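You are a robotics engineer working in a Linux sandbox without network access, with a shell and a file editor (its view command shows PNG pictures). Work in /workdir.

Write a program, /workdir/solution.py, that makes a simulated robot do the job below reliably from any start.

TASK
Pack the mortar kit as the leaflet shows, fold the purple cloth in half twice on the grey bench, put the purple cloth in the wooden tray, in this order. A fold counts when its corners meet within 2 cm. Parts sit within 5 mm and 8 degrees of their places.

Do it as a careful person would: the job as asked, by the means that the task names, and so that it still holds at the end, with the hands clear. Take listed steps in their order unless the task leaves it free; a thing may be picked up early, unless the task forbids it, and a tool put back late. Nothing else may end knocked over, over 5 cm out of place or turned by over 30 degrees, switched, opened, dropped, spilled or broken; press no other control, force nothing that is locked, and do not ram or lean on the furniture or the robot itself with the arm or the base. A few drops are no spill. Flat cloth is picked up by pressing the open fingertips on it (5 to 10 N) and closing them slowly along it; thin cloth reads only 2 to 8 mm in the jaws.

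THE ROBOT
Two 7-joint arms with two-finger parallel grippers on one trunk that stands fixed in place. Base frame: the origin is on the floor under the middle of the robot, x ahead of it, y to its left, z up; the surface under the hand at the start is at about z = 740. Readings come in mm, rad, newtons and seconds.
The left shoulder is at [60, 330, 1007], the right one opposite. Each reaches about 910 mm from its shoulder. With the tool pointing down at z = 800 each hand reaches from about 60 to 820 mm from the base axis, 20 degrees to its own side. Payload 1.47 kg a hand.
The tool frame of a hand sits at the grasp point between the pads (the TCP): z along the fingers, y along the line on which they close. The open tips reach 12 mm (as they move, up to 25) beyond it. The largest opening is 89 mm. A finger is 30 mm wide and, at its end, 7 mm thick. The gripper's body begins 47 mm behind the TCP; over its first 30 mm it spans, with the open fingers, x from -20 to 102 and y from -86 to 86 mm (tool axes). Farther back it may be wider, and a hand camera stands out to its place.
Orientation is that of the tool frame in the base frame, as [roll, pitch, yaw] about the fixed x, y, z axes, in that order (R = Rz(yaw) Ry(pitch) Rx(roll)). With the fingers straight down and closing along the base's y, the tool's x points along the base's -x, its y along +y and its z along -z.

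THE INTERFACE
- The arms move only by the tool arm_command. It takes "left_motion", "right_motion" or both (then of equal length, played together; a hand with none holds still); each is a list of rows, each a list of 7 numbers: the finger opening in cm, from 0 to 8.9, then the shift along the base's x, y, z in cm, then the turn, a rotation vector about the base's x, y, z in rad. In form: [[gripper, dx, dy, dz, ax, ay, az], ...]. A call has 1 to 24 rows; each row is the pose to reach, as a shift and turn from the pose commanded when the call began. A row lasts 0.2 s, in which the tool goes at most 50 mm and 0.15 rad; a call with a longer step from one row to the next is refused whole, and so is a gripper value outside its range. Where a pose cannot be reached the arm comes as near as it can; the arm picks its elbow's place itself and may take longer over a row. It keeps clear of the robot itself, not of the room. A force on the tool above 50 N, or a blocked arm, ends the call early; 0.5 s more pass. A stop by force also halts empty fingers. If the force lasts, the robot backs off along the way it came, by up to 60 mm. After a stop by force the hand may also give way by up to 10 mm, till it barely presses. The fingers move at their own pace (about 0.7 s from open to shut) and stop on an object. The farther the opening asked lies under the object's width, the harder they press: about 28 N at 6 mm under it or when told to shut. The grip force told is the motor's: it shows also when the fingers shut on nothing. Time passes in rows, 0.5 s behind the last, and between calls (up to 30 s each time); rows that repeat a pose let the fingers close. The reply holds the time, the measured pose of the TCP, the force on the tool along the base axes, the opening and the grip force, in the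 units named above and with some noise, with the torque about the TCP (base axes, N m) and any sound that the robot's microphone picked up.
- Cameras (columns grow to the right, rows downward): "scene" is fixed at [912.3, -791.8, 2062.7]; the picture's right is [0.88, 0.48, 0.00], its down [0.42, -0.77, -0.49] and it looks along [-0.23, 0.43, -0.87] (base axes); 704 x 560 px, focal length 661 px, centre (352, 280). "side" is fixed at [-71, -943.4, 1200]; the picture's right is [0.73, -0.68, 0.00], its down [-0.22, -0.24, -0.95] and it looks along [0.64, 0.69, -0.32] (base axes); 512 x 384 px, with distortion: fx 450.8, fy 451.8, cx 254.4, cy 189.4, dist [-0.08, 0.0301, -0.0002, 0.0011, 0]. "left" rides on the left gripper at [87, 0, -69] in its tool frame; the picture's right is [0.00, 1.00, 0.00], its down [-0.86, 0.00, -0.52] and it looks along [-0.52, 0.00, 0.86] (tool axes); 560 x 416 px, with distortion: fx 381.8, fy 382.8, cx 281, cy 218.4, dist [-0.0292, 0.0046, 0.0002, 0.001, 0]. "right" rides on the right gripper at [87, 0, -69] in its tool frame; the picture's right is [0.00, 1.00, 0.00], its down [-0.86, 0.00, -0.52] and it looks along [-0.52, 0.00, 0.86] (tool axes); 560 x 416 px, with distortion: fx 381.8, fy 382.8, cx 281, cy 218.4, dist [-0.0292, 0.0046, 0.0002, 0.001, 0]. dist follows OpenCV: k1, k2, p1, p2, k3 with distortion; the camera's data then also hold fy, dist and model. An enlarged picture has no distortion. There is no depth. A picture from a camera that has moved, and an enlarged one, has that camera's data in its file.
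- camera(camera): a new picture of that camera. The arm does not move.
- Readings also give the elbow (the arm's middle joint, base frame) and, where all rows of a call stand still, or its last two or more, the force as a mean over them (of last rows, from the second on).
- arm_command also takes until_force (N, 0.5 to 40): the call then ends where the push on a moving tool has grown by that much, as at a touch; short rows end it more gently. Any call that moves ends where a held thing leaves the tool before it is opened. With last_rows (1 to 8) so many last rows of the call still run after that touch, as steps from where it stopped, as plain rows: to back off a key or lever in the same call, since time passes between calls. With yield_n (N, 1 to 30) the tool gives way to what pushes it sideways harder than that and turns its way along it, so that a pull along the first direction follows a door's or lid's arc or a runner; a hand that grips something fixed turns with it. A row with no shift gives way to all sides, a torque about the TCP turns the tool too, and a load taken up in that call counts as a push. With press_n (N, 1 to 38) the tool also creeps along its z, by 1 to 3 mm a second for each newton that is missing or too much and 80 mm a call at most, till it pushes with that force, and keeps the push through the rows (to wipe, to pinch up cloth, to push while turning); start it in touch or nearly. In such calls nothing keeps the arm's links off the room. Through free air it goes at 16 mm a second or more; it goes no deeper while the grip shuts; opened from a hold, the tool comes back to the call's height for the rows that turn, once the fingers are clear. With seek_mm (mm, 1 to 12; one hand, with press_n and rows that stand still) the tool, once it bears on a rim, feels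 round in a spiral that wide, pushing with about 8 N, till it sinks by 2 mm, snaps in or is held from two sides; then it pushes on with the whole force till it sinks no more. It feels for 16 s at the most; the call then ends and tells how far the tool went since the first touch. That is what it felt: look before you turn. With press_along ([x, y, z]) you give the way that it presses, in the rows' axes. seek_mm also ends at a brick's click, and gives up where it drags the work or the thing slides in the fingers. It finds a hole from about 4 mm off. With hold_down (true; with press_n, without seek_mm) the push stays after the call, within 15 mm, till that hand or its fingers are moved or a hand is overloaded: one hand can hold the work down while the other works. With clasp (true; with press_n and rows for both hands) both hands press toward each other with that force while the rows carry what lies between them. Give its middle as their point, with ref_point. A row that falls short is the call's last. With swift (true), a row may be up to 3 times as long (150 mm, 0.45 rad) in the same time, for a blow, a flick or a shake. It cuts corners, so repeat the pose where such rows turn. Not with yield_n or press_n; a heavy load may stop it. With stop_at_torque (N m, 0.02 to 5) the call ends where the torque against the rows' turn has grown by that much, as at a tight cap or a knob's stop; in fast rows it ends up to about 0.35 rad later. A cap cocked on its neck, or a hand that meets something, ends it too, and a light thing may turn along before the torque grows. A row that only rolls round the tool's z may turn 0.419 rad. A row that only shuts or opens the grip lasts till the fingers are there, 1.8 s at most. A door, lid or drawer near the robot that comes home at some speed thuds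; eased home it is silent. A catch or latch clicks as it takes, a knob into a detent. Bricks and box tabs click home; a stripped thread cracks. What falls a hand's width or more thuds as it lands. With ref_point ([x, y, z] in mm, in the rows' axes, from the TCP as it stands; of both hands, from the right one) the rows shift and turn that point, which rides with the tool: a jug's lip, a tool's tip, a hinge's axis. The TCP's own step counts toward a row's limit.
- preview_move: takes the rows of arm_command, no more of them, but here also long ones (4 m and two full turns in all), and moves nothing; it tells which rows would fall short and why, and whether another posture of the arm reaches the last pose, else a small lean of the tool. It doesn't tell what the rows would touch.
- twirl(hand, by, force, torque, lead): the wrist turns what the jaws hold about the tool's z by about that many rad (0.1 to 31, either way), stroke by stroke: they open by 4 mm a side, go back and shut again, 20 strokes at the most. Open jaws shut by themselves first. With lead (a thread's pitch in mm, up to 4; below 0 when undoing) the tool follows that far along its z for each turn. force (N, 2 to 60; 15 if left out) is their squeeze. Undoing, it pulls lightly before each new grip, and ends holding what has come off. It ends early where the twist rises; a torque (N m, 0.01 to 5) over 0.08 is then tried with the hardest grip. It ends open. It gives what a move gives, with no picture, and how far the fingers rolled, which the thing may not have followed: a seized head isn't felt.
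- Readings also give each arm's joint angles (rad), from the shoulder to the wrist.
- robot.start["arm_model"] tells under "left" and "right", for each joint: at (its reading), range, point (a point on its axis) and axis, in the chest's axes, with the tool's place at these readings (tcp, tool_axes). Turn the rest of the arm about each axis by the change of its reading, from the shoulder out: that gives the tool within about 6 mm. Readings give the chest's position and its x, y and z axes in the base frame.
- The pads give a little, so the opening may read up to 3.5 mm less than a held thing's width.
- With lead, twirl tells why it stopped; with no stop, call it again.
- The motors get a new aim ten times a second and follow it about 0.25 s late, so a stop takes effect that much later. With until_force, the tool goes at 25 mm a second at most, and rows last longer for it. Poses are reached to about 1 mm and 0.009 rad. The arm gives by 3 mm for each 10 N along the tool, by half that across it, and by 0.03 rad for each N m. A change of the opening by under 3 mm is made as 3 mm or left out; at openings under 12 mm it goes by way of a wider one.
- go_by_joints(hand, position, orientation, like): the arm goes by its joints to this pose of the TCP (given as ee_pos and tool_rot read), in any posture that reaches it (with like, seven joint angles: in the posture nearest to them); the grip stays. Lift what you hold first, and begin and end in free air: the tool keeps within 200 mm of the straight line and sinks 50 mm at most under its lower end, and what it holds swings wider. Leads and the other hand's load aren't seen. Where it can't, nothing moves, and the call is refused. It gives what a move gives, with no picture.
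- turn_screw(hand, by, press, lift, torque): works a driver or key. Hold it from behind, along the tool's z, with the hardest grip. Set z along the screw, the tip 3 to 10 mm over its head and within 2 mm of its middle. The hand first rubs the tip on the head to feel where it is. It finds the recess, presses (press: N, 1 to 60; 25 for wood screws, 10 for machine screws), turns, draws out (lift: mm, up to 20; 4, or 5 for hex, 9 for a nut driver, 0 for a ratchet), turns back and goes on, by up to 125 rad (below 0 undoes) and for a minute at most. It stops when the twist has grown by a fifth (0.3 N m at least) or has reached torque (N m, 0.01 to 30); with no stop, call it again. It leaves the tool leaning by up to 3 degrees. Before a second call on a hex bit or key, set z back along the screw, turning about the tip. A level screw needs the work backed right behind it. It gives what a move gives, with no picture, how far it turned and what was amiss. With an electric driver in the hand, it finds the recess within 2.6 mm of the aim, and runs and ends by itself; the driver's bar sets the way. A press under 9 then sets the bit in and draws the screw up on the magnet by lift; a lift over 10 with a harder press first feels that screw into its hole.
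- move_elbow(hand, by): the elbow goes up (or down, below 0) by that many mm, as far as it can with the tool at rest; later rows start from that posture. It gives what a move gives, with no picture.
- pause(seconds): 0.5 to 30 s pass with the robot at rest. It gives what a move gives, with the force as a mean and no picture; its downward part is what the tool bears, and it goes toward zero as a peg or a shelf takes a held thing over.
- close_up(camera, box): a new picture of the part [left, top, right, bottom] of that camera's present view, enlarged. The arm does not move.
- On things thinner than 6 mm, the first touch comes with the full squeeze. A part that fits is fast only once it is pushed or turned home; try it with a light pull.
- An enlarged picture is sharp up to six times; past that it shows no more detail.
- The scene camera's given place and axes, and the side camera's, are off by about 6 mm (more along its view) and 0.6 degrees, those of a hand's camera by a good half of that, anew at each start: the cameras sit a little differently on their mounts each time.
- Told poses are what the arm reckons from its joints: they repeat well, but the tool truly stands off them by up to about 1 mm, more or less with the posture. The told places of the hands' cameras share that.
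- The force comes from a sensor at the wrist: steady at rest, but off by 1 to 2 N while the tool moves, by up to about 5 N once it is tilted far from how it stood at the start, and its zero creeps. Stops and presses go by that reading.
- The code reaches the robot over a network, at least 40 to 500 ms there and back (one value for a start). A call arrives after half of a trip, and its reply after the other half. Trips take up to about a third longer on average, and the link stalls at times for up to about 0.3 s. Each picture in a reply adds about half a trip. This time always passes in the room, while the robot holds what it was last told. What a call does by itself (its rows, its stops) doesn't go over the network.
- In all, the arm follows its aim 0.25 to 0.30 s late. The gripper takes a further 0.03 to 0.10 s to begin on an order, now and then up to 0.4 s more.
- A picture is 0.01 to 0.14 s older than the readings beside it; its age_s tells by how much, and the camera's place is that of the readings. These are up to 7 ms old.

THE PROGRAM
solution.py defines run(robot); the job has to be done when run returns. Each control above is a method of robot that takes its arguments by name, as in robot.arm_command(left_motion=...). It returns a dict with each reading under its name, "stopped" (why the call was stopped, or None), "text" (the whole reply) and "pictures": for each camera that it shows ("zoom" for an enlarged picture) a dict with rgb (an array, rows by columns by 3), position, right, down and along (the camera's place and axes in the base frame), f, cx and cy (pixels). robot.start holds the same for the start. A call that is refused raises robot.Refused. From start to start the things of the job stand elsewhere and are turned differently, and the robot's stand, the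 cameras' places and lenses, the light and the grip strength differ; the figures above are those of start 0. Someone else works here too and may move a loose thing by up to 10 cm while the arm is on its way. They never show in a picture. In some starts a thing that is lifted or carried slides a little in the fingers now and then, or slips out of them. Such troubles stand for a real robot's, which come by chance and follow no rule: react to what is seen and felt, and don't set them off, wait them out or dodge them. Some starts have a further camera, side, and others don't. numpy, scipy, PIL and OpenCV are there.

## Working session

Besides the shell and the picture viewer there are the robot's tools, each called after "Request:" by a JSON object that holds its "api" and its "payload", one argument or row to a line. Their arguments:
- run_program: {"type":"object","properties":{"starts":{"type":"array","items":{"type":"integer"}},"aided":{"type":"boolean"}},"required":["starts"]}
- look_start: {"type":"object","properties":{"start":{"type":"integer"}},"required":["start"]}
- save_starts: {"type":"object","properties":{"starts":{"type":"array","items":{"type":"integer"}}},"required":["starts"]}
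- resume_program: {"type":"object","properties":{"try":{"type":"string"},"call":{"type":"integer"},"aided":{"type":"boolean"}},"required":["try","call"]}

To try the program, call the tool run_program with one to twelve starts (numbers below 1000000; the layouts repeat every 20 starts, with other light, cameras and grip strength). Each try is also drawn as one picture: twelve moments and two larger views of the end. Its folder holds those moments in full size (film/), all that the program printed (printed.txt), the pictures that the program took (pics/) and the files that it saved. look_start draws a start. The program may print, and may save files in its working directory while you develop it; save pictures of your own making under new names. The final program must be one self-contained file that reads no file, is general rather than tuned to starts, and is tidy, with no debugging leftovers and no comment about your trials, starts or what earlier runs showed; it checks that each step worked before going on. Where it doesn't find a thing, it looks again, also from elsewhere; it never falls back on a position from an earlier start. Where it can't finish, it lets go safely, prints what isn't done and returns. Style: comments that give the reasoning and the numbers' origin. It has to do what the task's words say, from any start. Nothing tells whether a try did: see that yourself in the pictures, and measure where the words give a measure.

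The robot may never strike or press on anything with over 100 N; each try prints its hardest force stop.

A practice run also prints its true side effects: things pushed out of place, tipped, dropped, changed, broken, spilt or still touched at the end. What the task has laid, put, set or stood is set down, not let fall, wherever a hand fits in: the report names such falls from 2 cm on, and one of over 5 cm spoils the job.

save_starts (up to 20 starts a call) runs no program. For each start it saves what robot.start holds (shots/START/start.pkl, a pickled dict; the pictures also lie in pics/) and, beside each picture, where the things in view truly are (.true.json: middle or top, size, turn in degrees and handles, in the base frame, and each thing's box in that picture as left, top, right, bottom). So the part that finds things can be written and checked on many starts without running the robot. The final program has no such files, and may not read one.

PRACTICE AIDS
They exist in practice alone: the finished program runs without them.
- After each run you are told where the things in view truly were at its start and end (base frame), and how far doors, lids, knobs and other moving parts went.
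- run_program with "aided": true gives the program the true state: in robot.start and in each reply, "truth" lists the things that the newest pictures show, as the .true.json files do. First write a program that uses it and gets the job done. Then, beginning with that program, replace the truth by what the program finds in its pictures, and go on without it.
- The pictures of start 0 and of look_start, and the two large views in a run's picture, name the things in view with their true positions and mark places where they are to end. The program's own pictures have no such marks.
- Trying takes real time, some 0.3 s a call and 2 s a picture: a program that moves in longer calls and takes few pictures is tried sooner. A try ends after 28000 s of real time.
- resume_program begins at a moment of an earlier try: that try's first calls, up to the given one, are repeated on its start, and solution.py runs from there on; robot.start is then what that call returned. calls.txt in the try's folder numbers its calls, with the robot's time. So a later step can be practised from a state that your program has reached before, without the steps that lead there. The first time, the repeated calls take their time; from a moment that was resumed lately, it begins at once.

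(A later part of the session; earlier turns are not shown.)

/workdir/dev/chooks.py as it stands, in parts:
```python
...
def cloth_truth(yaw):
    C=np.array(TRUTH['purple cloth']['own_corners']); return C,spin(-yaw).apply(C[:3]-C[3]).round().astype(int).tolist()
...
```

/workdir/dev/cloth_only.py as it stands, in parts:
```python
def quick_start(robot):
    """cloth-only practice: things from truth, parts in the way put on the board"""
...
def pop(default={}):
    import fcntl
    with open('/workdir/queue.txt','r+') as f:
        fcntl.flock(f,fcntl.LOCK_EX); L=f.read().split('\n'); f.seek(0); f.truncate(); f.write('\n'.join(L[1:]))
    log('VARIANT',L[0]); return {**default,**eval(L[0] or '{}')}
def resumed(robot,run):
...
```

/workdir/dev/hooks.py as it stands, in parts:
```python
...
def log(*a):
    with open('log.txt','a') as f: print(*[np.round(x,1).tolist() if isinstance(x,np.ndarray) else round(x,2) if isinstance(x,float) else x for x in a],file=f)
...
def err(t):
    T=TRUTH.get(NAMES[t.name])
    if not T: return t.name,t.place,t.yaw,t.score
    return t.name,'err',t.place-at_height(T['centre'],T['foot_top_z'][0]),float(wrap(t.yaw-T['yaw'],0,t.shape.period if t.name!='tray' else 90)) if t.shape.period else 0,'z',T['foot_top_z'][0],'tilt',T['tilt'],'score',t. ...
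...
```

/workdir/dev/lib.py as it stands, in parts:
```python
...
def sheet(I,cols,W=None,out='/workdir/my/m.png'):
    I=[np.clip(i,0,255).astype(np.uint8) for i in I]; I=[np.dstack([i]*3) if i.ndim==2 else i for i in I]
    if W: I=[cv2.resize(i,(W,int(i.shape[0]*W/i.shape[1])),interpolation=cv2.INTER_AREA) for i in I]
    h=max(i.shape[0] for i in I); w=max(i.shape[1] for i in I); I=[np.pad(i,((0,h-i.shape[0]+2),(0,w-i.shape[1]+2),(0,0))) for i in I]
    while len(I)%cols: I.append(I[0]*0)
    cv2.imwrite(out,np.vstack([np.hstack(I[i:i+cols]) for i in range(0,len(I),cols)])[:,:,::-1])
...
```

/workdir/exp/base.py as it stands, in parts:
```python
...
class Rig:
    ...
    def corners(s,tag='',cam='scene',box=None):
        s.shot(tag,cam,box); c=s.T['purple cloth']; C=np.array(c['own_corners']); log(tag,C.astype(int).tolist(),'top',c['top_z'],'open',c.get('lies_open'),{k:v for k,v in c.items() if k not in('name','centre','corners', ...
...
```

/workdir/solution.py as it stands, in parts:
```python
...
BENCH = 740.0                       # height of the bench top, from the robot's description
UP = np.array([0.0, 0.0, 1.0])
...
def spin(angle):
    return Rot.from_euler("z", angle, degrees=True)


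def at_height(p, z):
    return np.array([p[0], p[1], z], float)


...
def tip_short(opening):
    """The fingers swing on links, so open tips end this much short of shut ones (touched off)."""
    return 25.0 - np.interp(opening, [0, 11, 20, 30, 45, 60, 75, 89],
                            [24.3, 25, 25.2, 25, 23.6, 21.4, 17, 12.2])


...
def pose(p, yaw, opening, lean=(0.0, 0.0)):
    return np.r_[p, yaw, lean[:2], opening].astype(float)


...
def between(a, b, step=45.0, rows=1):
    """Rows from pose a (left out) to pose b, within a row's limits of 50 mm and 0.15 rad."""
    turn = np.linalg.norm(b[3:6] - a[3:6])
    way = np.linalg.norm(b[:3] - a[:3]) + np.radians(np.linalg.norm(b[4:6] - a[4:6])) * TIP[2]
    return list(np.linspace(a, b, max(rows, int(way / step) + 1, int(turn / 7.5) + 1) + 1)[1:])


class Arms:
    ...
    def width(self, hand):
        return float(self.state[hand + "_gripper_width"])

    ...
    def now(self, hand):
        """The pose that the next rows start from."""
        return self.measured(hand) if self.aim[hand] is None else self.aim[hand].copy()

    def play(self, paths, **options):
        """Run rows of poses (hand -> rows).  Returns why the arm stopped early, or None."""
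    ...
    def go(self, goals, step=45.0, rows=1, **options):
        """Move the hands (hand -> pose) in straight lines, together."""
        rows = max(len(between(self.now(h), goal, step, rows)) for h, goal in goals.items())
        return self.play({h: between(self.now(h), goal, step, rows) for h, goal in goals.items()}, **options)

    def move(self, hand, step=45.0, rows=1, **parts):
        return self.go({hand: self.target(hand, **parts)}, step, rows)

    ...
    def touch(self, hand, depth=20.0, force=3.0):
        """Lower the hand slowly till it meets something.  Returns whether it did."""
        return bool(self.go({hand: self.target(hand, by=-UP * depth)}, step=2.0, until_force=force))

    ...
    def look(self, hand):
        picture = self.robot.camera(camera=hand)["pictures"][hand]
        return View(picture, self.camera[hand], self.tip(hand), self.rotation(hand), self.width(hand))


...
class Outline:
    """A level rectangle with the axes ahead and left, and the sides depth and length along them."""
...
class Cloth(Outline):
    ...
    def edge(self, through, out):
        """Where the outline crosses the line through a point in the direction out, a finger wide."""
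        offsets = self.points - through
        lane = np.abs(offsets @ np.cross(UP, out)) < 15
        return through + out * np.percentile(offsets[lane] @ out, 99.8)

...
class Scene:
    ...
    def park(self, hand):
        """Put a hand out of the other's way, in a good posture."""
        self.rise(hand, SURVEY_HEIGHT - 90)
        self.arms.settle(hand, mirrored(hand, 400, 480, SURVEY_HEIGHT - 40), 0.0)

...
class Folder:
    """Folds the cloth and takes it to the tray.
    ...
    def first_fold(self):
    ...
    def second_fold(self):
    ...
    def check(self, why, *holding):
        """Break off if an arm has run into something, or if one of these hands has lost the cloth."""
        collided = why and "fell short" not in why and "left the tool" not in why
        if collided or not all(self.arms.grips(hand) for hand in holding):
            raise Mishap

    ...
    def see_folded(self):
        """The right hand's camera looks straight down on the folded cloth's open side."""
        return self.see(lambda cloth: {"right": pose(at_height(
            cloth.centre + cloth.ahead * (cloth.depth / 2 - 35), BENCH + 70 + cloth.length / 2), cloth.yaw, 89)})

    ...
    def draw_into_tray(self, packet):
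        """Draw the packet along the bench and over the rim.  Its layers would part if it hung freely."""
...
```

```bash
cd /workdir && cat src/c_view.py src/d_calib.py src/e_shapes.py
```

```text
# ---------------------------------------------------------------------------- pictures

def blur(image, sigma):
    return cv2.GaussianBlur(image.astype(np.float32), (0, 0), sigma)


def tint(rgb):
    """Redness and blueness, log(R/G) and log(B/G), which shade hardly changes."""
    log = np.log(rgb + 8)
    return log[..., 0] - log[..., 1], log[..., 2] - log[..., 1]


def edge_tensor(rgb, sigma):
    """Products (rows-rows, rows-columns, columns-columns) of the colour gradient.

    Logarithms make it independent of the light.  Hue counts double, as shadows change it little.
    """
    log = np.log(blur(rgb, sigma) + 15)
    mean = log.mean(axis=2, keepdims=True)
    down, right = np.gradient((mean + 2 * (log - mean)) * sigma / np.sqrt(3), axis=(0, 1))
    return np.dstack([(down * down).sum(2), (down * right).sum(2), (right * right).sum(2)]).astype(np.float32)


def saturate(strength):
    """An edge's worth from 0 to 1; a step of a fifth in brightness gets half marks."""
    return strength / (strength + 0.08)


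class Grid:
    """Level cells between two corners; rows run along x, columns along y."""

    def __init__(self, low, high, step):
        self.low, self.step = np.array(low[:2], float), step
        self.shape = tuple(int(n) + 1 for n in (np.array(high[:2]) - self.low) / step)

    def place(self, cells, z):
        xy = self.low + self.step * np.asarray(cells, float)
        return np.concatenate([xy, np.full(xy.shape[:-1] + (1,), z)], -1)

    def points(self, z):
        return self.place(np.moveaxis(np.indices(self.shape), 0, -1), z)

    def cell(self, points):
        return (np.asarray(points, float)[..., :2] - self.low) / self.step


class Camera:
    """What has been learnt about a hand's camera."""

    def __init__(self):
        self.mount = np.zeros(6)    # shift (mm) and turn (rad) from the told place, in its own axes
        self.white = np.ones(3)     # the colour in which it shows the grey bench


class View:
    """A hand camera's picture with its geometry."""

    def __init__(self, picture, camera, tip, rotation, width):
        self.raw = np.asarray(picture["rgb"]).astype(np.float32)
        self.told_place = np.array(picture["position"], float)
        self.told_axes = np.column_stack([picture["right"], picture["down"], picture["along"]])
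        self.focal = np.array([picture["f"], picture.get("fy", picture["f"])], float)
        self.centre = np.array([picture["cx"], picture["cy"]], float)
        self.lens = np.array(picture.get("dist", np.zeros(5)), float)
        self.tip, self.rotation, self.width = tip, rotation, width
        self.correct(camera)

    def remount(self, mount):
        self.place = self.told_place + self.told_axes @ mount[:3]
        self.axes = self.told_axes @ Rot.from_rotvec(mount[3:]).as_matrix()

    def correct(self, camera):
        self.remount(camera.mount)
        self.rgb = (self.raw / camera.white).astype(np.float32)
        self.tensors = {}
        # The pixels that the fingers do not hide; a finger is 30 wide and thickens from 7.
        outline = np.array([(15, -1, 0), (15, 8, 0), (-15, -1, 0), (-15, 8, 0), (15, 16, -22),
                            (-15, -1, -60), (15, -1, -60), (15, 22, -60)], float)
        fingers = [self.tip + self.rotation.apply(
            (outline + [0, self.width / 2, -tip_short(self.width)]) * [1, side, 1]) for side in (-1, 1)]
        self.free = np.ones(self.raw.shape[:2], np.uint8)
        self.hide(fingers)

    def hide(self, solids):
        """Disregard what these convex solids cover."""
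        for solid in solids:
            hull = cv2.convexHull(self.project(solid).astype(np.int32))
            cv2.fillConvexPoly(self.free, hull, 0)
            cv2.polylines(self.free, [hull], True, 0, 5)
        self.tensors = {}

    def project(self, points):
        c = (np.asarray(points, float) - self.place) @ self.axes
        # Clipping keeps points far outside the view from folding back in through the lens terms.
        x, y = np.moveaxis(np.clip(c[..., :2] / np.maximum(c[..., 2:], 1.0), -1.6, 1.6), -1, 0)
        k1, k2, p1, p2, k3 = self.lens
        r2 = x * x + y * y
        radial = 1 + r2 * (k1 + r2 * (k2 + r2 * k3))
        bent = np.stack([x * radial + 2 * p1 * x * y + p2 * (r2 + 2 * x * x),
                         y * radial + p1 * (r2 + 2 * y * y) + 2 * p2 * x * y], -1)
        return bent * self.focal + self.centre

    def lift(self, pixels, z):
        """The points at height z that these pixels show."""
        matrix = np.array([[self.focal[0], 0, self.centre[0]], [0, self.focal[1], self.centre[1]], [0, 0, 1]])
        flat = cv2.undistortPoints(np.asarray(pixels, float).reshape(-1, 1, 2), matrix, self.lens)[:, 0]
        rays = np.c_[flat, np.ones(len(flat))] @ self.axes.T
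        return self.place + rays * ((z - self.place[2]) / rays[:, 2])[:, None]

    def edges(self, sigma):
        if sigma not in self.tensors:
            self.tensors[sigma] = edge_tensor(self.rgb, sigma)
            self.tensors[sigma][self.free == 0] = np.nan
        return self.tensors[sigma]

    def chart(self, grid, z):
        """The picture redrawn on a level grid at height z, and the cells that it shows well."""
        points, height = grid.points(z), self.place[2] - z
        pixels = self.project(points).astype(np.float32)
        seen = cv2.remap(self.free, pixels, None, cv2.INTER_NEAREST, borderValue=0) > 0
        seen &= np.linalg.norm(points - self.place, axis=2) < 1.7 * height
        smooth = blur(self.rgb, 0.3 * grid.step * self.focal[0] / height)
        return cv2.remap(smooth, pixels, None, cv2.INTER_LINEAR, borderMode=cv2.BORDER_REPLICATE), seen


# ---------------------------------------------------------------------------- calibration
# A hand camera sits some 3.5 mm and 0.35 degrees off its told place, more than the parts'
# clearance.  The bench's grain must look the same from every pose, which gives the error.

def bench_colour(views):
    """The commonest greyish colour in views of the bench, scaled to leave green as it is."""
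    charts = [view.chart(Grid((300, -600), (750, 560), 5.0), BENCH) for view in views]
    tints = np.column_stack(tint(np.concatenate([rgb[seen] for rgb, seen in charts])))
    counts, *edges = np.histogram2d(*tints.T, bins=40, range=[[-0.4, 0.4]] * 2)
    peak = np.unravel_index(blur(counts, 1).argmax(), counts.shape)
    near = np.linalg.norm(tints - [edges[0][peak[0]], edges[1][peak[1]]], axis=1) < 0.08
    red, blue = np.median(tints[near], axis=0)
    return np.exp([red, 0, blue])


def grain_matches(views, search):
    """Pixels that show the same spot of the bench: (view, pixel, view, pixel, weight) tuples."""
    grid, half = Grid((200, -700), (900, 700), 1.25), 14
    charts = []
    for view in views:
        rgb, seen = view.chart(grid, BENCH)
        # Only the bench is both grey and flat; parts, cloth and board stand above it.
        smooth = blur(rgb, 2) + 5
        grey = (smooth.max(2) < 1.25 * smooth.min(2)) & (smooth.min(2) > 25)
        light = np.log(rgb.mean(2) + 10)
        window = np.ones((2 * half + 1,) * 2, np.uint8)
        charts.append((blur(light, 1) - blur(light, 6),
                       cv2.erode((seen & grey).astype(np.uint8), window, borderValue=0) > 0))
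    matches, wide = [], half + search
    for i, (first, good_first) in enumerate(charts):
        for j, (second, good_second) in enumerate(charts[:i]):
            both = np.zeros(grid.shape, bool)
            both[wide:-wide:half, wide:-wide:half] = (good_first & good_second)[wide:-wide:half, wide:-wide:half]
            found = []
            for r, c in np.argwhere(both):
                fit = cv2.matchTemplate(second[r - wide:r + wide + 1, c - wide:c + wide + 1],
                                        first[r - half:r + half + 1, c - half:c + half + 1], cv2.TM_CCOEFF_NORMED)
                u, v = np.unravel_index(fit.argmax(), fit.shape)
                if fit[u, v] < 0.75 or not (0 < u < 2 * search and 0 < v < 2 * search):
                    continue
                # A parabola through the peak gives its place and how sharp it is each way.
                s = fit[u - 1:u + 2, v - 1:v + 2].astype(float)
                cross = (s[0, 2] + s[2, 0] - s[0, 0] - s[2, 2]) / 4
                curve = np.array([[2 * s[1, 1] - s[0, 1] - s[2, 1], cross], [cross, 2 * s[1, 1] - s[1, 0] - s[1, 2]]])
                if np.linalg.eigvalsh(curve)[0] > 0.004:
                    peak = np.linalg.solve(curve, [(s[2, 1] - s[0, 1]) / 2, (s[1, 2] - s[1, 0]) / 2])
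                    found.append(((r, c), (r + u - search, c + v - search) + peak,
                                  np.linalg.cholesky(curve / np.trace(curve))))
            if len(found) >= 5:
                here, there, weight = map(np.array, zip(*found))
                matches.append((views[i], views[i].project(grid.place(here, BENCH)),
                                views[j], views[j].project(grid.place(there, BENCH)), weight))
    return matches


def calibrate(camera, views):
    """Learn a camera's colour cast and mounting error from views at different turns of the wrist."""
    spread = np.array([3.5] * 3 + [0.006] * 3)

    def misfit(mount):
        for view in views:
            view.remount(mount * spread)
        gaps = [np.einsum("ni,nij->nj", (a.lift(p, BENCH) - b.lift(q, BENCH))[:, :2], weight)
                for a, p, b, q, weight in matches]
        return np.r_[np.concatenate(gaps).ravel(), 0.15 * mount]

    camera.white = camera.white * bench_colour(views)
    for search, scale in ((10, 1.5), (3, 0.3)):
        for view in views:
            view.correct(camera)
        matches = grain_matches(views, search)
        if sum(len(match[1]) for match in matches) >= 40:
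            camera.mount = spread * optimize.least_squares(
                misfit, camera.mount / spread, loss="cauchy", f_scale=scale).x
    for view in views:
        view.correct(camera)


# ---------------------------------------------------------------------------- shapes
# Things are located by laying their known outlines over a picture's edges.  The sizes were
# measured in calibrated pictures.  A shape's origin is the middle of its underside.

def ring(radius, z, at=(0.0, 0.0)):
    turns = np.linspace(0, 2 * np.pi, 49)
    return np.c_[at[0] + radius * np.cos(turns), at[1] + radius * np.sin(turns), np.full(49, z)]


def drum(radius, low, high):
    return np.r_[ring(radius, low), ring(radius, high)]


def contour(profile, z, at=(0.0, 0.0)):
    """The closed outline of something symmetric about its length, from (x, half width) pairs."""
    side = np.array(profile, float)
    loop = np.r_[side, side[::-1] * [1, -1], side[:1]] + at
    return np.c_[loop, np.full(len(loop), z)]


def block(profile, low, high):
    return np.r_[contour(profile, low), contour(profile, high)]


def octagonal(profile):
    """A stretch of the pestle, from (x, half width across the flats) pairs."""
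    turns = np.radians(22.5 + 45 * np.arange(8))
    return np.array([(x, 1.082 * r * np.cos(t), 11 + 1.082 * r * np.sin(t)) for x, r in profile for t in turns])


def dotted(line, spacing):
    """Evenly spaced points on a line, and its direction at each."""
    way = np.r_[0, np.cumsum(np.linalg.norm(np.diff(line, axis=0), axis=1) + 1e-6)]
    stops = np.arange(spacing / 2, way[-1], spacing)
    leg = np.searchsorted(way, stops) - 1
    along = (line[leg + 1] - line[leg]) / (way[leg + 1] - way[leg])[:, None]
    return line[leg] + along * (stops - way[leg])[:, None], along


class Shape:
    """A rigid thing's looks.

    plan: level outlines, the outermost first, by which it is spotted from afar.
    solids: convex pieces, which show their common silhouette.
    lines: edges that show from anywhere above.
    colour(redness, blueness): whether a pixel may belong to it.
    period: the turn after which it looks the same; 0 for a round thing.
    end_colours: the colours that the two ends of a long thing must have, the lower x first.
    """

    def __init__(self, plan, solids, lines, colour, period, end_colours=()):
        self.plan, self.solids, self.lines, self.colour, self.period = plan, solids, lines, colour, period
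        self.height = np.concatenate(solids + lines)[:, 2].max()
        self.radius = np.linalg.norm(plan[0][:, :2], axis=1).max()
        cells = Grid(plan[0].min(0), plan[0].max(0), 4.0).points(plan[0][0, 2]).reshape(-1, 3)
        border = plan[0][:, :2].astype(np.float32)
        self.inside = cells[[cv2.pointPolygonTest(border, (x, y), True) > 2 for x, y, _ in cells]]
        self.patches = [(self.inside, colour)] + [(self.inside[side * self.inside[:, 0] > 34], end_colour)
                                                  for side, end_colour in zip((-1, 1), end_colours) if end_colour]

    def outline(self, view, place, turn, spacing=2.0):
        """Points on the visible edges, and the edges' directions, in the shape's own axes."""
        strokes, hulls = [dotted(line, spacing) for line in self.lines], []
        for solid in self.solids:
            pixels = view.project(place + turn.apply(solid)).astype(np.float32)
            order = cv2.convexHull(pixels, returnPoints=False)[:, 0]
            hulls.append((pixels[order], solid[np.r_[order, order[0]]]))
        for own, (_, border) in enumerate(hulls):
            points, along = dotted(border, spacing)
            keep = np.ones(len(points), bool)
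            for other, _ in hulls[:own] + hulls[own + 1:]:
                keep &= np.array([cv2.pointPolygonTest(other, (u, v), True)
                                  for u, v in view.project(place + turn.apply(points))]) < -0.5
            strokes.append((points[keep], along[keep]))
        return tuple(np.concatenate(column) for column in zip(*strokes))

    def colour_share(self, views, place, turn):
        """How much of the worst patch has the right colour, as far as the views show it."""
        shares = []
        for points, colour in self.patches:
            marks = []
            for view in views:
                pixels = view.project(place + turn.apply(points)).astype(np.float32)[None]
                shown = cv2.remap(view.free, pixels, None, cv2.INTER_NEAREST, borderValue=0) > 0
                marks += list(colour(*tint(cv2.remap(view.rgb, pixels, None, cv2.INTER_LINEAR)[shown])))
            if len(marks) >= 5:
                shares.append(np.mean(marks))
        return float(min(shares, default=0.0))


def spot(shape, views, grid, base, count=3):
    """The likeliest places and turns of a shape that stands at height base, by template matching."""
    maps, cover = np.zeros(grid.shape + (3,), np.float32), np.zeros(grid.shape + (1,), np.float32)
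    for view in views:
        rgb, seen = view.chart(grid, base + shape.plan[0][0, 2])
        seen = ndimage.binary_erosion(seen, iterations=2)[..., None]
        xx, xy, yy = np.moveaxis(edge_tensor(rgb, 1), -1, 0)
        size = np.hypot(xx - yy, 2 * xy) + 1e-9
        worth = saturate(np.sqrt(size)) / size
        # An edge's normal is held as the cosine and sine of twice its angle, so its sign is of no account.
        maps += seen * np.dstack([(xx - yy) * worth, 2 * xy * worth, shape.colour(*tint(rgb))])
        cover += seen
    maps = cv2.split(maps / np.maximum(cover, 1))
    half = int(shape.radius / grid.step) + 2
    points, along = (np.concatenate(column) for column in zip(*[dotted(line, 1.0) for line in shape.plan]))

    def correlate(image, where, weights):
        kernel = np.zeros((2 * half + 1,) * 2, np.float32)
        np.add.at(kernel, tuple(np.round(where[:, :2].T / grid.step).astype(int) + half), weights / len(where))
        return cv2.filter2D(image, -1, kernel, borderType=cv2.BORDER_CONSTANT)

    best, best_yaw = np.zeros(grid.shape), np.zeros(grid.shape)
    # From one turn to the next the shape's far end moves by three cells.
    for yaw in np.arange(0, max(shape.period, 1), np.degrees(3 * grid.step / shape.radius)):
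        where, angle = spin(yaw).apply(points), 2 * (np.arctan2(along[:, 1], along[:, 0]) + np.radians(yaw))
        edges = correlate(maps[0], where, -np.cos(angle)) + correlate(maps[1], where, -np.sin(angle))
        score = edges * correlate(maps[2], spin(yaw).apply(shape.inside), 1.0)
        best_yaw[score > best] = yaw
        best = np.maximum(best, score)
    peaks = np.argwhere((best == ndimage.maximum_filter(best, 9)) & (best > 0.05))
    peaks = sorted(map(tuple, peaks), key=lambda cell: -best[cell])[:count]
    return [(grid.place(cell, base), best_yaw[cell]) for cell in peaks]


def edge_support(view, points, directions, sigma):
    """How clearly (0 to 1) an edge runs through each point; NaN where the view cannot tell."""
    pixels = view.project(points)
    along = view.project(points + 0.5 * directions) - pixels
    along /= np.linalg.norm(along, axis=-1, keepdims=True) + 1e-9
    tensor = cv2.remap(view.edges(sigma), pixels.reshape(-1, points.shape[-2], 2).astype(np.float32), None,
                       cv2.INTER_LINEAR, borderValue=(np.nan,) * 3).reshape(pixels.shape[:-1] + (3,))
    yy, xy, xx = np.moveaxis(tensor, -1, 0)
    u, v = along[..., 0], along[..., 1]
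    across = np.sqrt(np.maximum(xx * v * v - 2 * xy * u * v + yy * u * u, 0))
    lengthwise = np.sqrt(np.maximum(xx * u * u + 2 * xy * u * v + yy * v * v, 0))
    return saturate(np.maximum(across - lengthwise, 0))


def fit(shape, views, posed, ranges, least=0.25):
    """Search the pose that puts a shape's outline on the edges in the views.

    posed(q) gives the shape's place and turn for the unknowns q, which are searched from
    -range to +range; a unit of each should move the outline by about 1 mm.
    Returns the unknowns and the outline's mean support, 0 if less than the `least` share of it shows.
    """
    ranges = np.array(ranges, float)

    def outlines(q, spacing):
        found = [(view, *shape.outline(view, *posed(q), spacing)) for view in views]
        return [entry for entry in found if len(entry[1])]

    def support(trials, edges, width):
        poses = [posed(q) for q in trials]
        places = np.array([place for place, _ in poses])[:, None]
        turns = np.array([turn.as_matrix().T for _, turn in poses])
        marks = [np.full((len(trials), 1), np.nan)]
        for view, points, directions in edges:
            scale = view.focal[0] / np.linalg.norm(places[0] - view.place)
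            sigma = max(1, int(round(width * scale)))
            marks.append(edge_support(view, places + points @ turns, directions @ turns, sigma))
        return np.concatenate(marks, axis=1)

    def score(trials, edges, width):
        # What cannot be seen counts as middling; of equal poses the one nearest the guess wins.
        return np.nan_to_num(support(trials, edges, width), nan=0.25).mean(1) - 1e-4 * np.abs(trials).sum(1)

    # A grid of at most about 1500 poses on blurred edges, then a climb on sharper and sharper ones.
    step = max(1.5, (np.prod(2 * ranges + 1) / 1500) ** (1 / len(ranges)))
    axes = [np.linspace(-r, r, 2 * int(np.ceil(r / step)) + 1) for r in ranges]
    trials = np.stack(np.meshgrid(*axes), -1).reshape(-1, len(ranges))
    q = trials[score(trials, outlines(0 * ranges, 4.0), step / 2).argmax()]
    moves = np.stack(np.meshgrid(*[[0, -1, 1]] * len(ranges)), -1).reshape(-1, len(ranges)) * (ranges > 0)
    while step > 0.15:
        step /= 2
        edges = outlines(q, 2.0)
        for _ in range(4):
            best = score(q + moves * step, edges, step / 2).argmax()
            q = q + moves[best] * step
            if best == 0:
                break
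    marks = support([q], edges, 0)[0]
    seen = np.isfinite(marks)
    return q, float(marks[seen].mean()) if seen.sum() > min(80, least * len(marks) / len(views)) else 0.0
```

```bash
cd /workdir && tail -42 runs/048_start103/calls.txt | tr '\n' ';'; echo; python - <<'EOF'
exec(open('dev/lib.py').read())
I=[]
for s in (103,107):
    fs=sorted(glob.glob(f'runs/048_start{s}/pics/*_right.png'))[-4:]
    print(fs)
    I+=[cv2.imread(f)[:,:,::-1]*1.2 for f in fs]
sheet(I,4,400)
EOF
```

```text
202 484.9 s arm_command;203 485.3 s camera;204 490.0 s arm_command;205 490.5 s camera;206 493.4 s arm_command;207 493.9 s camera;208 498.0 s arm_command;209 499.8 s arm_command;210 503.0 s arm_command;211 505.0 s arm_command;212 506.9 s arm_command;213 524.5 s arm_command;214 526.7 s arm_command;215 528.6 s arm_command;216 530.7 s go_by_joints;217 534.4 s arm_command;218 538.3 s arm_command;219 540.0 s arm_command;220 541.8 s arm_command;221 543.7 s arm_command;222 545.0 s arm_command;223 547.0 s arm_command;224 547.5 s camera;225 549.4 s arm_command;226 549.7 s camera;227 551.8 s arm_command;228 556.5 s arm_command;229 559.3 s arm_command;230 561.2 s arm_command;231 562.7 s arm_command;232 564.0 s arm_command;233 564.5 s camera;234 566.4 s arm_command;235 566.9 s camera;236 571.6 s arm_command;237 572.0 s camera;238 577.9 s arm_command;239 579.4 s arm_command;240 579.8 s camera;241 582.7 s arm_command;242 586.9 s go_by_joints;243 588.6 s arm_command;
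['runs/048_start103/pics/261_right.png', 'runs/048_start103/pics/263_right.png', 'runs/048_start103/pics/271_right.png', 'runs/048_start103/pics/273_right.png']
['runs/048_start107/pics/229_right.png', 'runs/048_start107/pics/231_right.png', 'runs/048_start107/pics/249_right.png', 'runs/048_start107/pics/252_right.png']
```

View /workdir/my/m.png

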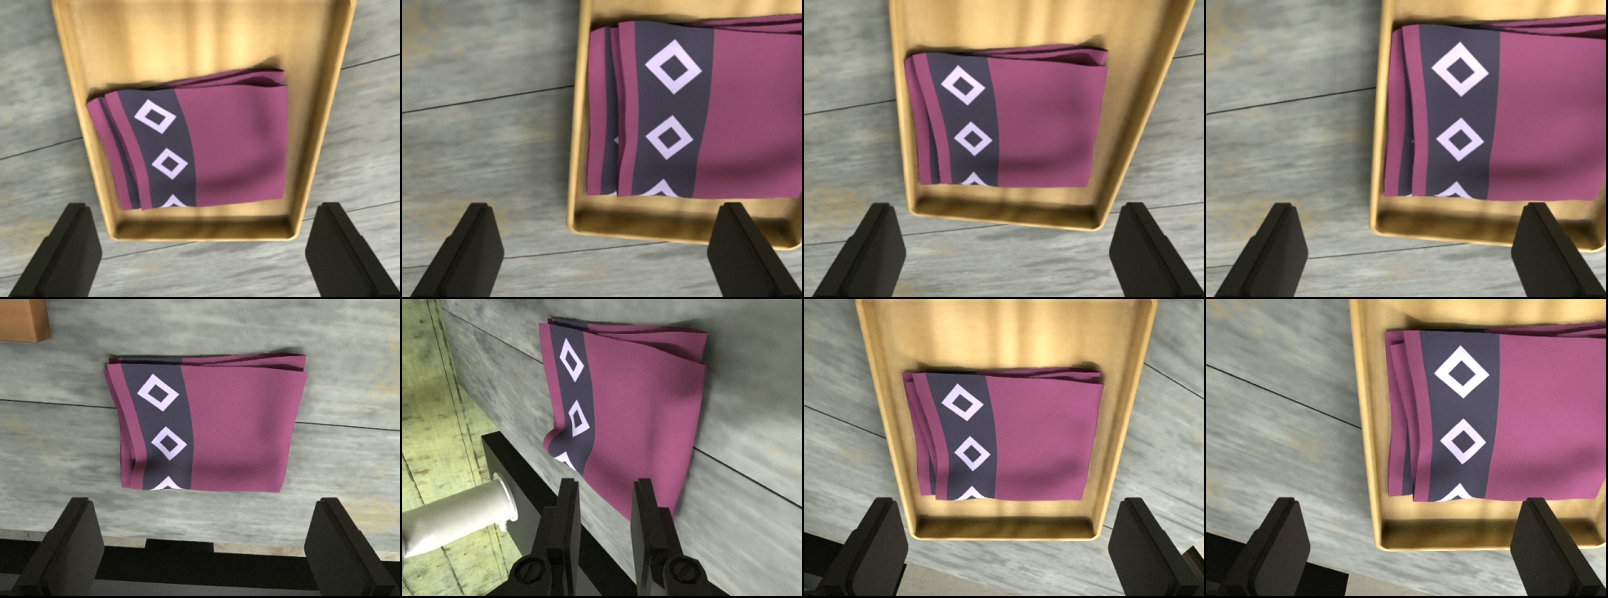

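```bash
cd /workdir; for r in 047_start61 047_start57 046_start61; do echo $r; grep -n "SPREAD" runs/$r/log.txt | head -2 | cut -c1-60; done; awk '$2>170 && $2<200' runs/047_start61/calls.txt | tr '\n' ';'; echo;  awk '$2>165 && $2<200' runs/047_start57/calls.txt | tr '\n' ';'; echo; awk '$2>425 && $2<465' runs/046_start61/calls.txt | tr '\n' ';'; cat dev/h1.py | head -30
```

```text
047_start61
15:182 see seen [518.2, 34.2] yaw -3.31 size 147 182 sq 0.93
22:246 see seen [596.2, -443.5] yaw -21.09 size 143 188 sq 0
047_start57
18:183 see seen [509.5, 52.2] yaw -3.53 size 147 179 sq 0.94
23:229 see seen [664.2, -359.8] yaw 15.45 size 145 182 sq 0.
046_start61
86:428 see seen [517.2, 28.5] yaw -1.11 size 146 181 sq 0.93
90:439 see seen [517.0, 29.0] yaw -1.27 size 146 181 sq 0.93
84 171.3 s arm_command;85 172.9 s arm_command;86 174.0 s arm_command;87 176.6 s arm_command;88 178.2 s arm_command;89 179.4 s arm_command;90 180.8 s arm_command;91 182.3 s arm_command;92 182.6 s camera;93 185.2 s arm_command;94 188.2 s arm_command;95 190.5 s arm_command;96 193.6 s arm_command;97 195.6 s arm_command;98 195.8 s camera;99 197.8 s arm_command;100 198.1 s camera;
81 167.5 s arm_command;82 169.0 s arm_command;83 170.1 s arm_command;84 172.7 s arm_command;85 174.2 s arm_command;86 175.3 s arm_command;87 177.9 s arm_command;88 179.4 s arm_command;89 180.5 s arm_command;90 182.0 s arm_command;91 183.3 s arm_command;92 183.6 s camera;93 186.0 s arm_command;94 189.6 s arm_command;95 191.1 s arm_command;96 193.9 s arm_command;97 195.8 s arm_command;98 196.0 s camera;99 197.9 s arm_command;100 198.1 s camera;
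186 426.0 s arm_command;187 427.6 s arm_command;188 427.9 s camera;189 429.7 s arm_command;190 430.0 s camera;191 434.2 s arm_command;192 434.5 s camera;193 438.8 s arm_command;194 439.1 s camera;195 441.9 s arm_command;196 442.2 s camera;197 446.6 s arm_command;198 448.2 s arm_command;199 451.2 s arm_command;200 453.1 s arm_command;201 455.0 s arm_command;202 462.8 s arm_command;203 464.9 s arm_command;def runs_of(v,packet,z,back):
    s=np.arange(-110,15,0.5)
    P=at_height(packet.corners[2],z)+s[:,None,None]*packet.left-(back+np.arange(-3,4))[None,:,None]*packet.ahead
    rgb=cv2.remap(v.rgb,v.project(P).astype(np.float32),None,cv2.INTER_LINEAR).mean(1)
    return s[np.flatnonzero(np.diff(purple(*tint(rgb)).astype(int)))]+.25
def run(robot):
    V=pop(dict(run='037_start44',W=28,d=12,F=5,back=30,lean=0,n=1,out=6))
    f=resumed(robot,V['run']); arms=f.arms; hand='right'; tray=f.things['tray']
    f.scene.cloth=Outline(tray.place,azimuth(f.tray_axis())+90,141,182)
    packet=f.see_folded(BENCH+8)
    for k in range(V['n']):
        c=packet.corners[2]
        arms.go({hand:pose(at_height(c-packet.ahead*60-packet.left*15,BENCH+110),packet.yaw,89)})
        v=arms.look(hand,'hem'); e=runs_of(v,packet,BENCH+10,V['back']); log('edges',e)
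        edge=c-packet.ahead*V['back']+packet.left*(e[1]+13)
        W,d=V['W'],V['d']; p=edge+packet.left*(V['out']-W/2); lean=packet.left*V['lean']
        for h in (70,22): arms.go({hand:pose(at_height(p,BENCH+h),packet.yaw,W,lean)},rows=3)
        arms.touch(hand,24); start=arms.now(hand)
        end=start.copy(); end[:3]+=packet.left*d/2; end[6]=W-d
        arms.play({hand:np.r_[[start]*3,np.linspace(start,end,5),[end]*2]},press_n=V['F'])
        log('w',arms.width(hand),arms.tip(hand),arms.state['right_force']); probe(f,'shut',packet)
        arms.move(hand,by=UP*40,step=10)
        probe(f,'up',packet)
    f.see_folded(BENCH+8)
```

```bash
cd /workdir && cat > dev/h3.py <<'EOF'
def stage(f,tag,yaw):
    f.arms.look('right','nip'); C,rel=cloth_truth(yaw)
    log('  STAGE',tag,'w',f.arms.width('right'),'t',round(f.arms.state['t']),rel[0],rel[1],'L4',spin(-yaw).apply(C[3]-f.arms.tip('right')).round().astype(int).tolist()[:2])
def nip(self, packet):
    V=self.V; arms, left, lean = self.arms, packet.left, V['lean']
    nose = at_height(packet.edge(packet.corners[2] - packet.ahead * V['back'], -left), BENCH)
    fingers = left * np.sin(np.radians(lean)) - UP * np.cos(np.radians(lean))
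    closing = np.cross(fingers, packet.ahead); closing *= np.sign(closing[2])
    def lower_finger_at(inside, height, opening):
        gap = max(opening, 7.0)
        tip = nose + left * inside + UP * (height + 7 * closing[2]) + closing * gap / 2 + fingers * tip_short(gap)
        return pose(tip, packet.yaw, opening, left * lean)
    def holder_at(inside, height): return pose(nose + left * inside + UP * height + packet.ahead*V['hx'], packet.yaw, 0, -left * 20)
    W=V['W']
    self.check(arms.go({"right": lower_finger_at(-10, 60, W)}))
    self.check(arms.go({"left": holder_at(140, 110)}))
    self.check(arms.go({"left": holder_at(V['hold'], 16), "right": lower_finger_at(-10, 7, W)}))
    arms.touch("left", force=V['hf']); arms.touch("right", force=2.0)
    bench = arms.tip("right")[2] - lower_finger_at(-10, 0, W)[2]
    for k,(inside,up,w,n,hold) in enumerate(V['way']):
        p=lower_finger_at(inside, bench+up, w)
        why = arms.play({"right": between(arms.now("right"), p, rows=n) + [p] * hold})
        stage(self,f'wp{k}',packet.yaw)
    arms.go({"left": holder_at(110, 60)}); self.scene.park("left"); stage(self,'free',packet.yaw); self.check(why, "right")
Folder.nip=nip
DEF=dict(run=None,lean=52.,back=62,W=24,hold=80,hx=0,hf=8.,way=[(14,0,24,5,0),(18,3,0,5,3)])
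def run(robot):
    V=pop(DEF)
    if V['run']:
        f=resumed(robot,V['run']); f.scene.cloth=Outline(f.scene.cloth.centre,0,141,182); f.see_folded()
    else:
        f=Folder(quick_start(robot)); f.even_up=lambda a:True; f.first_fold(); f.second_fold()
    f.V=V; f.draw_into_tray(f.scene.cloth); f.see_folded()
EOF
cat src/*.py dev/hooks.py dev/chooks.py dev/cloth_only.py dev/h3.py > solution.py
cat > queue.txt <<'EOF'
dict(run='047_start61')
dict(run='047_start61',way=[(14,0,24,5,0),(18,3,13,4,0),(18,3,6,2,2)])
dict(run='047_start61',way=[(8,0,24,5,0),(12,3,0,5,3)])
EOF
cat > my/st.sh <<'EOF'
#!/bin/bash
for r in $@; do for d in /workdir/runs/${r}_*; do echo "== ${d##*/} $(grep VARIANT $d/log.txt | sed 's/VARIANT dict//')"; grep -E 'STAGE|SPREAD|STOP' $d/log.txt | sed -E 's/.*size ([0-9]+ [0-9]+).*SPREAD ([0-9]+ \[\[.*\]\]) err.*/ S\2/; s/  STAGE//' | tr -d ',' | cut -c1-150; done; done
EOF
chmod +x my/st.sh
```

```text
(no output)
```

Request:
{"api": "resume_program", "payload": {
  "try": "047_start61",
  "call": 91,
  "aided": true
}}

```text
start 61: the program ran to its end; ended at 231 s after 23 calls; force stops 0; side effects: none; picture: runs/049_start61/film.png
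truly, at the start (base frame, mm): brass mortar middle [526.0, 528.0, 762.0], turned -14.0 degrees; cup sieve middle [450.0, 276.0, 754.0], turned 8.0 degrees; knobbed cover middle [378.0, 105.0, 754.0], turned 73.0 degrees; brass pestle middle [371.0, 436.0, 751.0], turned -60.0 degrees; small brush middle [315.0, 214.0, 747.0], turned 116.0 degrees; powder scoop middle [346.0, -62.0, 748.0], turned -166.0 degrees; purple cloth middle [565.0, -69.0, 741.0], its own corners [[407.0, -245.0, 741.0], [689.0, -263.0, 741.0], [717.0, 100.0, 741.0], [434.0, 117.0, 741.0]], 100% lying open; grey bench top [620.0, -50.0, 740.0], turned -90.0 degrees; wipe tray top [612.0, -449.0, 745.0], turned -116.0 degrees; kit board middle [587.0, 278.0, 754.0], turned -90.0 degrees; wooden tray middle [612.0, -449.0, 755.0], turned -116.0 degrees
truly, at the end (base frame, mm): brass mortar middle [526.0, 528.0, 762.0], turned -14.0 degrees; cup sieve middle [450.0, 276.0, 754.0], turned 8.0 degrees; knobbed cover middle [585.0, 265.0, 781.0], turned 42.0 degrees; brass pestle middle [371.0, 436.0, 751.0], turned -60.0 degrees; small brush middle [322.0, 230.0, 747.0], turned 121.0 degrees; powder scoop middle [527.0, 257.0, 776.0], turned 90.0 degrees; purple cloth middle [609.0, -442.0, 750.0], its own corners [[703.0, -399.0, 756.0], [700.0, -393.0, 751.0], [705.0, -377.0, 750.0], [702.0, -382.0, 746.0]], 29% lying open; grey bench top [620.0, -50.0, 740.0], turned -90.0 degrees; wipe tray top [612.0, -449.0, 745.0], turned -116.0 degrees; wooden tray middle [612.0, -449.0, 755.0], turned -116.0 degrees; kit board middle [587.0, 278.0, 754.0], turned -90.0 degrees
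```

Request:
{"api": "resume_program", "payload": {
  "try": "047_start61",
  "call": 91,
  "aided": true
}}

```text
start 61: the program crashed; ended at 220 s after 17 calls; force stops 0; side effects: wipe cloth is still touched; picture: runs/050_start61/film.png
truly, at the start (base frame, mm): brass mortar middle [526.0, 528.0, 762.0], turned -14.0 degrees; cup sieve middle [450.0, 276.0, 754.0], turned 8.0 degrees; knobbed cover middle [378.0, 105.0, 754.0], turned 73.0 degrees; brass pestle middle [371.0, 436.0, 751.0], turned -60.0 degrees; small brush middle [315.0, 214.0, 747.0], turned 116.0 degrees; powder scoop middle [346.0, -62.0, 748.0], turned -166.0 degrees; purple cloth middle [565.0, -69.0, 741.0], its own corners [[407.0, -245.0, 741.0], [689.0, -263.0, 741.0], [717.0, 100.0, 741.0], [434.0, 117.0, 741.0]], 100% lying open; grey bench top [620.0, -50.0, 740.0], turned -90.0 degrees; wipe tray top [612.0, -449.0, 745.0], turned -116.0 degrees; kit board middle [587.0, 278.0, 754.0], turned -90.0 degrees; wooden tray middle [612.0, -449.0, 755.0], turned -116.0 degrees
truly, at the end (base frame, mm): brass mortar middle [526.0, 528.0, 762.0], turned -14.0 degrees; cup sieve middle [450.0, 276.0, 754.0], turned 8.0 degrees; knobbed cover middle [585.0, 265.0, 781.0], turned 42.0 degrees; brass pestle middle [371.0, 436.0, 751.0], turned -60.0 degrees; small brush middle [322.0, 230.0, 747.0], turned 121.0 degrees; powder scoop middle [527.0, 257.0, 776.0], turned 90.0 degrees; purple cloth middle [523.0, 36.0, 746.0], its own corners [[588.0, 117.0, 751.0], [589.0, 119.0, 746.0], [596.0, 121.0, 743.0], [593.0, 115.0, 741.0]], 27% lying open; grey bench top [620.0, -50.0, 740.0], turned -90.0 degrees; wipe tray top [612.0, -449.0, 745.0],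 turned -116.0 degrees; kit board middle [587.0, 278.0, 754.0], turned -90.0 degrees; wooden tray middle [612.0, -449.0, 755.0], turned -116.0 degrees
Traceback (most recent call last):
  File "solution.py", line 1698, in run
    f.V=V; f.draw_into_tray(f.scene.cloth); f.see_folded()
           ~~~~~~~~~~~~~~~~^^^^^^^^^^^^^^^
  File "solution.py", line 1511, in draw_into_tray
    self.nip(packet)
    ~~~~~~~~^^^^^^^^
  File "solution.py", line 1689, in nip
    arms.go({"left": holder_at(110, 60)}); self.scene.park("left"); stage(self,'free',packet.yaw); self.check(why, "right")
                                                                                                   ~~~~~~~~~~^^^^^^^^^^^^^^
  File "solution.py", line 1269, in check
    raise Mishap
<run_path>.Mishap
```

Request:
{"api": "resume_program", "payload": {
  "try": "047_start61",
  "call": 91,
  "aided": true
}}

```text
start 61: the program ran to its end; ended at 232 s after 25 calls; force stops 0; side effects: none; picture: runs/051_start61/film.png
truly, at the start (base frame, mm): brass mortar middle [526.0, 528.0, 762.0], turned -14.0 degrees; cup sieve middle [450.0, 276.0, 754.0], turned 8.0 degrees; knobbed cover middle [378.0, 105.0, 754.0], turned 73.0 degrees; brass pestle middle [371.0, 436.0, 751.0], turned -60.0 degrees; small brush middle [315.0, 214.0, 747.0], turned 116.0 degrees; powder scoop middle [346.0, -62.0, 748.0], turned -166.0 degrees; purple cloth middle [565.0, -69.0, 741.0], its own corners [[407.0, -245.0, 741.0], [689.0, -263.0, 741.0], [717.0, 100.0, 741.0], [434.0, 117.0, 741.0]], 100% lying open; grey bench top [620.0, -50.0, 740.0], turned -90.0 degrees; wipe tray top [612.0, -449.0, 745.0], turned -116.0 degrees; kit board middle [587.0, 278.0, 754.0], turned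 -90.0 degrees; wooden tray middle [612.0, -449.0, 755.0], turned -116.0 degrees
truly, at the end (base frame, mm): brass mortar middle [526.0, 528.0, 762.0], turned -14.0 degrees; cup sieve middle [450.0, 276.0, 754.0], turned 8.0 degrees; knobbed cover middle [585.0, 265.0, 781.0], turned 42.0 degrees; brass pestle middle [371.0, 436.0, 751.0], turned -60.0 degrees; small brush middle [322.0, 230.0, 747.0], turned 121.0 degrees; powder scoop middle [527.0, 257.0, 776.0], turned 90.0 degrees; purple cloth middle [576.0, -428.0, 751.0], its own corners [[643.0, -353.0, 758.0], [640.0, -350.0, 759.0], [638.0, -345.0, 769.0], [638.0, -345.0, 760.0]], 26% lying open; grey bench top [620.0, -50.0, 740.0], turned -90.0 degrees; wipe tray top [612.0, -449.0, 745.0], turned -116.0 degrees; wooden tray middle [612.0, -449.0, 755.0], turned -116.0 degrees; kit board middle [587.0, 278.0, 754.0], turned -90.0 degrees
```

```bash
cd /workdir; my/st.sh 049 050 051
```

```text
== 049_start61 (run='047_start61')
 S12 [[-6 2 10] [-5 4 5] [2 6 2]]
 wp0 w 23.5 t 199 [-6 1 10] [-5 3 5] L4 [62 156]
 wp1 w 3.1 t 207 [-6 1 10] [-5 3 5] L4 [62 157]
 free w 3.1 t 213 [-6 2 10] [-5 4 5] L4 [62 157]
 S23 [[7 -15 10] [2 -11 5] [1 6 4]]
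== 050_start61 (run='047_start61',way=[(14,0,24,5,0),(18,3,13,4,0),(18,3,6,2,2)])
 S12 [[-6 2 10] [-5 4 5] [2 6 2]]
 wp0 w 23.5 t 199 [-6 2 10] [-5 4 5] L4 [61 156]
 wp1 w 12.5 t 211 [-6 2 10] [-5 4 5] L4 [61 156]
 wp2 w 5.3 t 213 [-6 2 10] [-4 4 5] L4 [61 157]
 free w 5.3 t 219 [-5 2 10] [-4 4 5] L4 [61 157]
== 051_start61 (run='047_start61',way=[(8,0,24,5,0),(12,3,0,5,3)])
 S12 [[-6 2 10] [-5 4 5] [2 6 2]]
 wp0 w 23.5 t 198 [-6 1 10] [-5 3 5] L4 [62 162]
 wp1 w 4.3 t 207 [-6 1 10] [-5 3 5] L4 [61 163]
 free w 4.3 t 213 [-5 0 9] [-4 2 5] L4 [63 163]
 S14 [[5 -8 -2] [2 -5 -1] [0 0 9]]
```

```bash
cd /workdir && python - <<'EOF'
s=open('dev/h3.py').read()
s=s.replace("f.V=V; f.draw_into_tray(f.scene.cloth); f.see_folded()","""f.V=V; p=f.scene.cloth
    if V['full']: f.draw_into_tray(p); f.see_folded(); return
    f.nip(p)
    for k in range(2):
        f.arms.move('right',by=-p.left*45+UP*20,lean=p.left*(44-8*k),rows=3); stage(f,f'draw{k}',p.yaw)""").replace("DEF=dict(","DEF=dict(full=0,").replace('; self.check(why, "right")','')
open('dev/h3.py','w').write(s)
EOF
cat src/*.py dev/hooks.py dev/chooks.py dev/cloth_only.py dev/h3.py > solution.py
cat > queue.txt <<'EOF'
dict(run='047_start61')
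dict(run='047_start61',back=50)
dict(run='047_start61',hold=55)
dict(run='047_start61',way=[(14,8,24,5,0),(18,11,0,5,3)])
dict(run='047_start61',way=[(14,0,24,5,0),(18,3,0,1,3)])
dict(run='047_start61',W=32,way=[(14,0,32,5,0),(18,3,0,5,3)])
EOF
```

```text
(no output)
```

Request:
{"api": "resume_program", "payload": {
  "try": "047_start61",
  "call": 91,
  "aided": true
}}

```text
start 61: the program ran to its end; ended at 223 s after 19 calls; force stops 0; side effects: wipe cloth is still touched; picture: runs/052_start61/film.png
truly, at the start (base frame, mm): brass mortar middle [526.0, 528.0, 762.0], turned -14.0 degrees; cup sieve middle [450.0, 276.0, 754.0], turned 8.0 degrees; knobbed cover middle [378.0, 105.0, 754.0], turned 73.0 degrees; brass pestle middle [371.0, 436.0, 751.0], turned -60.0 degrees; small brush middle [315.0, 214.0, 747.0], turned 116.0 degrees; powder scoop middle [346.0, -62.0, 748.0], turned -166.0 degrees; purple cloth middle [565.0, -69.0, 741.0], its own corners [[407.0, -245.0, 741.0], [689.0, -263.0, 741.0], [717.0, 100.0, 741.0], [434.0, 117.0, 741.0]], 100% lying open; grey bench top [620.0, -50.0, 740.0], turned -90.0 degrees; wipe tray top [612.0, -449.0, 745.0], turned -116.0 degrees; kit board middle [587.0, 278.0, 754.0], turned -90.0 degrees; wooden tray middle [612.0, -449.0, 755.0], turned -116.0 degrees
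truly, at the end (base frame, mm): brass mortar middle [526.0, 528.0, 762.0], turned -14.0 degrees; cup sieve middle [450.0, 276.0, 754.0], turned 8.0 degrees; knobbed cover middle [585.0, 265.0, 781.0], turned 42.0 degrees; brass pestle middle [371.0, 436.0, 751.0], turned -60.0 degrees; small brush middle [322.0, 230.0, 747.0], turned 121.0 degrees; powder scoop middle [527.0, 257.0, 776.0], turned 90.0 degrees; purple cloth middle [516.0, -60.0, 755.0], its own corners [[583.0, 12.0, 751.0], [583.0, 17.0, 746.0], [588.0, 28.0, 743.0], [586.0, 22.0, 741.0]], 26% lying open; grey bench top [620.0, -50.0, 740.0], turned -90.0 degrees; wipe tray top [612.0, -449.0, 745.0], turned -116.0 degrees; wooden tray middle [612.0, -449.0, 755.0], turned -116.0 degrees; kit board middle [587.0, 278.0, 754.0], turned -90.0 degrees
```

Request:
{"api": "resume_program", "payload": {
  "try": "047_start61",
  "call": 91,
  "aided": true
}}

```text
start 61: the program ran to its end; ended at 223 s after 19 calls; force stops 0; side effects: wipe cloth is still touched; picture: runs/053_start61/film.png
truly, at the start (base frame, mm): brass mortar middle [526.0, 528.0, 762.0], turned -14.0 degrees; cup sieve middle [450.0, 276.0, 754.0], turned 8.0 degrees; knobbed cover middle [378.0, 105.0, 754.0], turned 73.0 degrees; brass pestle middle [371.0, 436.0, 751.0], turned -60.0 degrees; small brush middle [315.0, 214.0, 747.0], turned 116.0 degrees; powder scoop middle [346.0, -62.0, 748.0], turned -166.0 degrees; purple cloth middle [565.0, -69.0, 741.0], its own corners [[407.0, -245.0, 741.0], [689.0, -263.0, 741.0], [717.0, 100.0, 741.0], [434.0, 117.0, 741.0]], 100% lying open; grey bench top [620.0, -50.0, 740.0], turned -90.0 degrees; wipe tray top [612.0, -449.0, 745.0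], turned -116.0 degrees; kit board middle [587.0, 278.0, 754.0], turned -90.0 degrees; wooden tray middle [612.0, -449.0, 755.0], turned -116.0 degrees
truly, at the end (base frame, mm): brass mortar middle [526.0, 528.0, 762.0], turned -14.0 degrees; cup sieve middle [450.0, 276.0, 754.0], turned 8.0 degrees; knobbed cover middle [585.0, 265.0, 781.0], turned 42.0 degrees; brass pestle middle [371.0, 436.0, 751.0], turned -60.0 degrees; small brush middle [322.0, 230.0, 747.0], turned 121.0 degrees; powder scoop middle [527.0, 257.0, 776.0], turned 90.0 degrees; purple cloth middle [518.0, -61.0, 756.0], its own corners [[588.0, 9.0, 751.0], [586.0, 14.0, 746.0], [589.0, 26.0, 743.0], [587.0, 20.0, 741.0]], 25% lying open; grey bench top [620.0, -50.0, 740.0], turned -90.0 degrees; wipe tray top [612.0, -449.0, 745.0], turned -116.0 degrees; wooden tray middle [612.0, -449.0, 755.0], turned -116.0 degrees; kit board middle [587.0, 278.0, 754.0], turned -90.0 degrees
```

Request:
{"api": "resume_program", "payload": {
  "try": "047_start61",
  "call": 91,
  "aided": true
}}

```text
start 61: the program ran to its end; ended at 223 s after 19 calls; force stops 0; side effects: wipe cloth is still touched; picture: runs/054_start61/film.png
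truly, at the start (base frame, mm): brass mortar middle [526.0, 528.0, 762.0], turned -14.0 degrees; cup sieve middle [450.0, 276.0, 754.0], turned 8.0 degrees; knobbed cover middle [378.0, 105.0, 754.0], turned 73.0 degrees; brass pestle middle [371.0, 436.0, 751.0], turned -60.0 degrees; small brush middle [315.0, 214.0, 747.0], turned 116.0 degrees; powder scoop middle [346.0, -62.0, 748.0], turned -166.0 degrees; purple cloth middle [565.0, -69.0, 741.0], its own corners [[407.0, -245.0, 741.0], [689.0, -263.0, 741.0], [717.0, 100.0, 741.0], [434.0, 117.0, 741.0]], 100% lying open; grey bench top [620.0, -50.0, 740.0], turned -90.0 degrees; wipe tray top [612.0, -449.0, 745.0], turned -116.0 degrees; kit board middle [587.0, 278.0, 754.0], turned -90.0 degrees; wooden tray middle [612.0, -449.0, 755.0], turned -116.0 degrees
truly, at the end (base frame, mm): brass mortar middle [526.0, 528.0, 762.0], turned -14.0 degrees; cup sieve middle [450.0, 276.0, 754.0], turned 8.0 degrees; knobbed cover middle [585.0, 265.0, 781.0], turned 42.0 degrees; brass pestle middle [371.0, 436.0, 751.0], turned -60.0 degrees; small brush middle [322.0, 230.0, 747.0], turned 121.0 degrees; powder scoop middle [527.0, 257.0, 776.0], turned 90.0 degrees; purple cloth middle [514.0, -57.0, 754.0], its own corners [[581.0, 15.0, 751.0], [580.0, 20.0, 746.0], [586.0, 31.0, 743.0], [584.0, 25.0, 741.0]], 26% lying open; grey bench top [620.0, -50.0, 740.0], turned -90.0 degrees; wipe tray top [612.0, -449.0, 745.0], turned -116.0 degrees; wooden tray middle [612.0, -449.0, 755.0], turned -116.0 degrees; kit board middle [587.0, 278.0, 754.0], turned -90.0 degrees
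```

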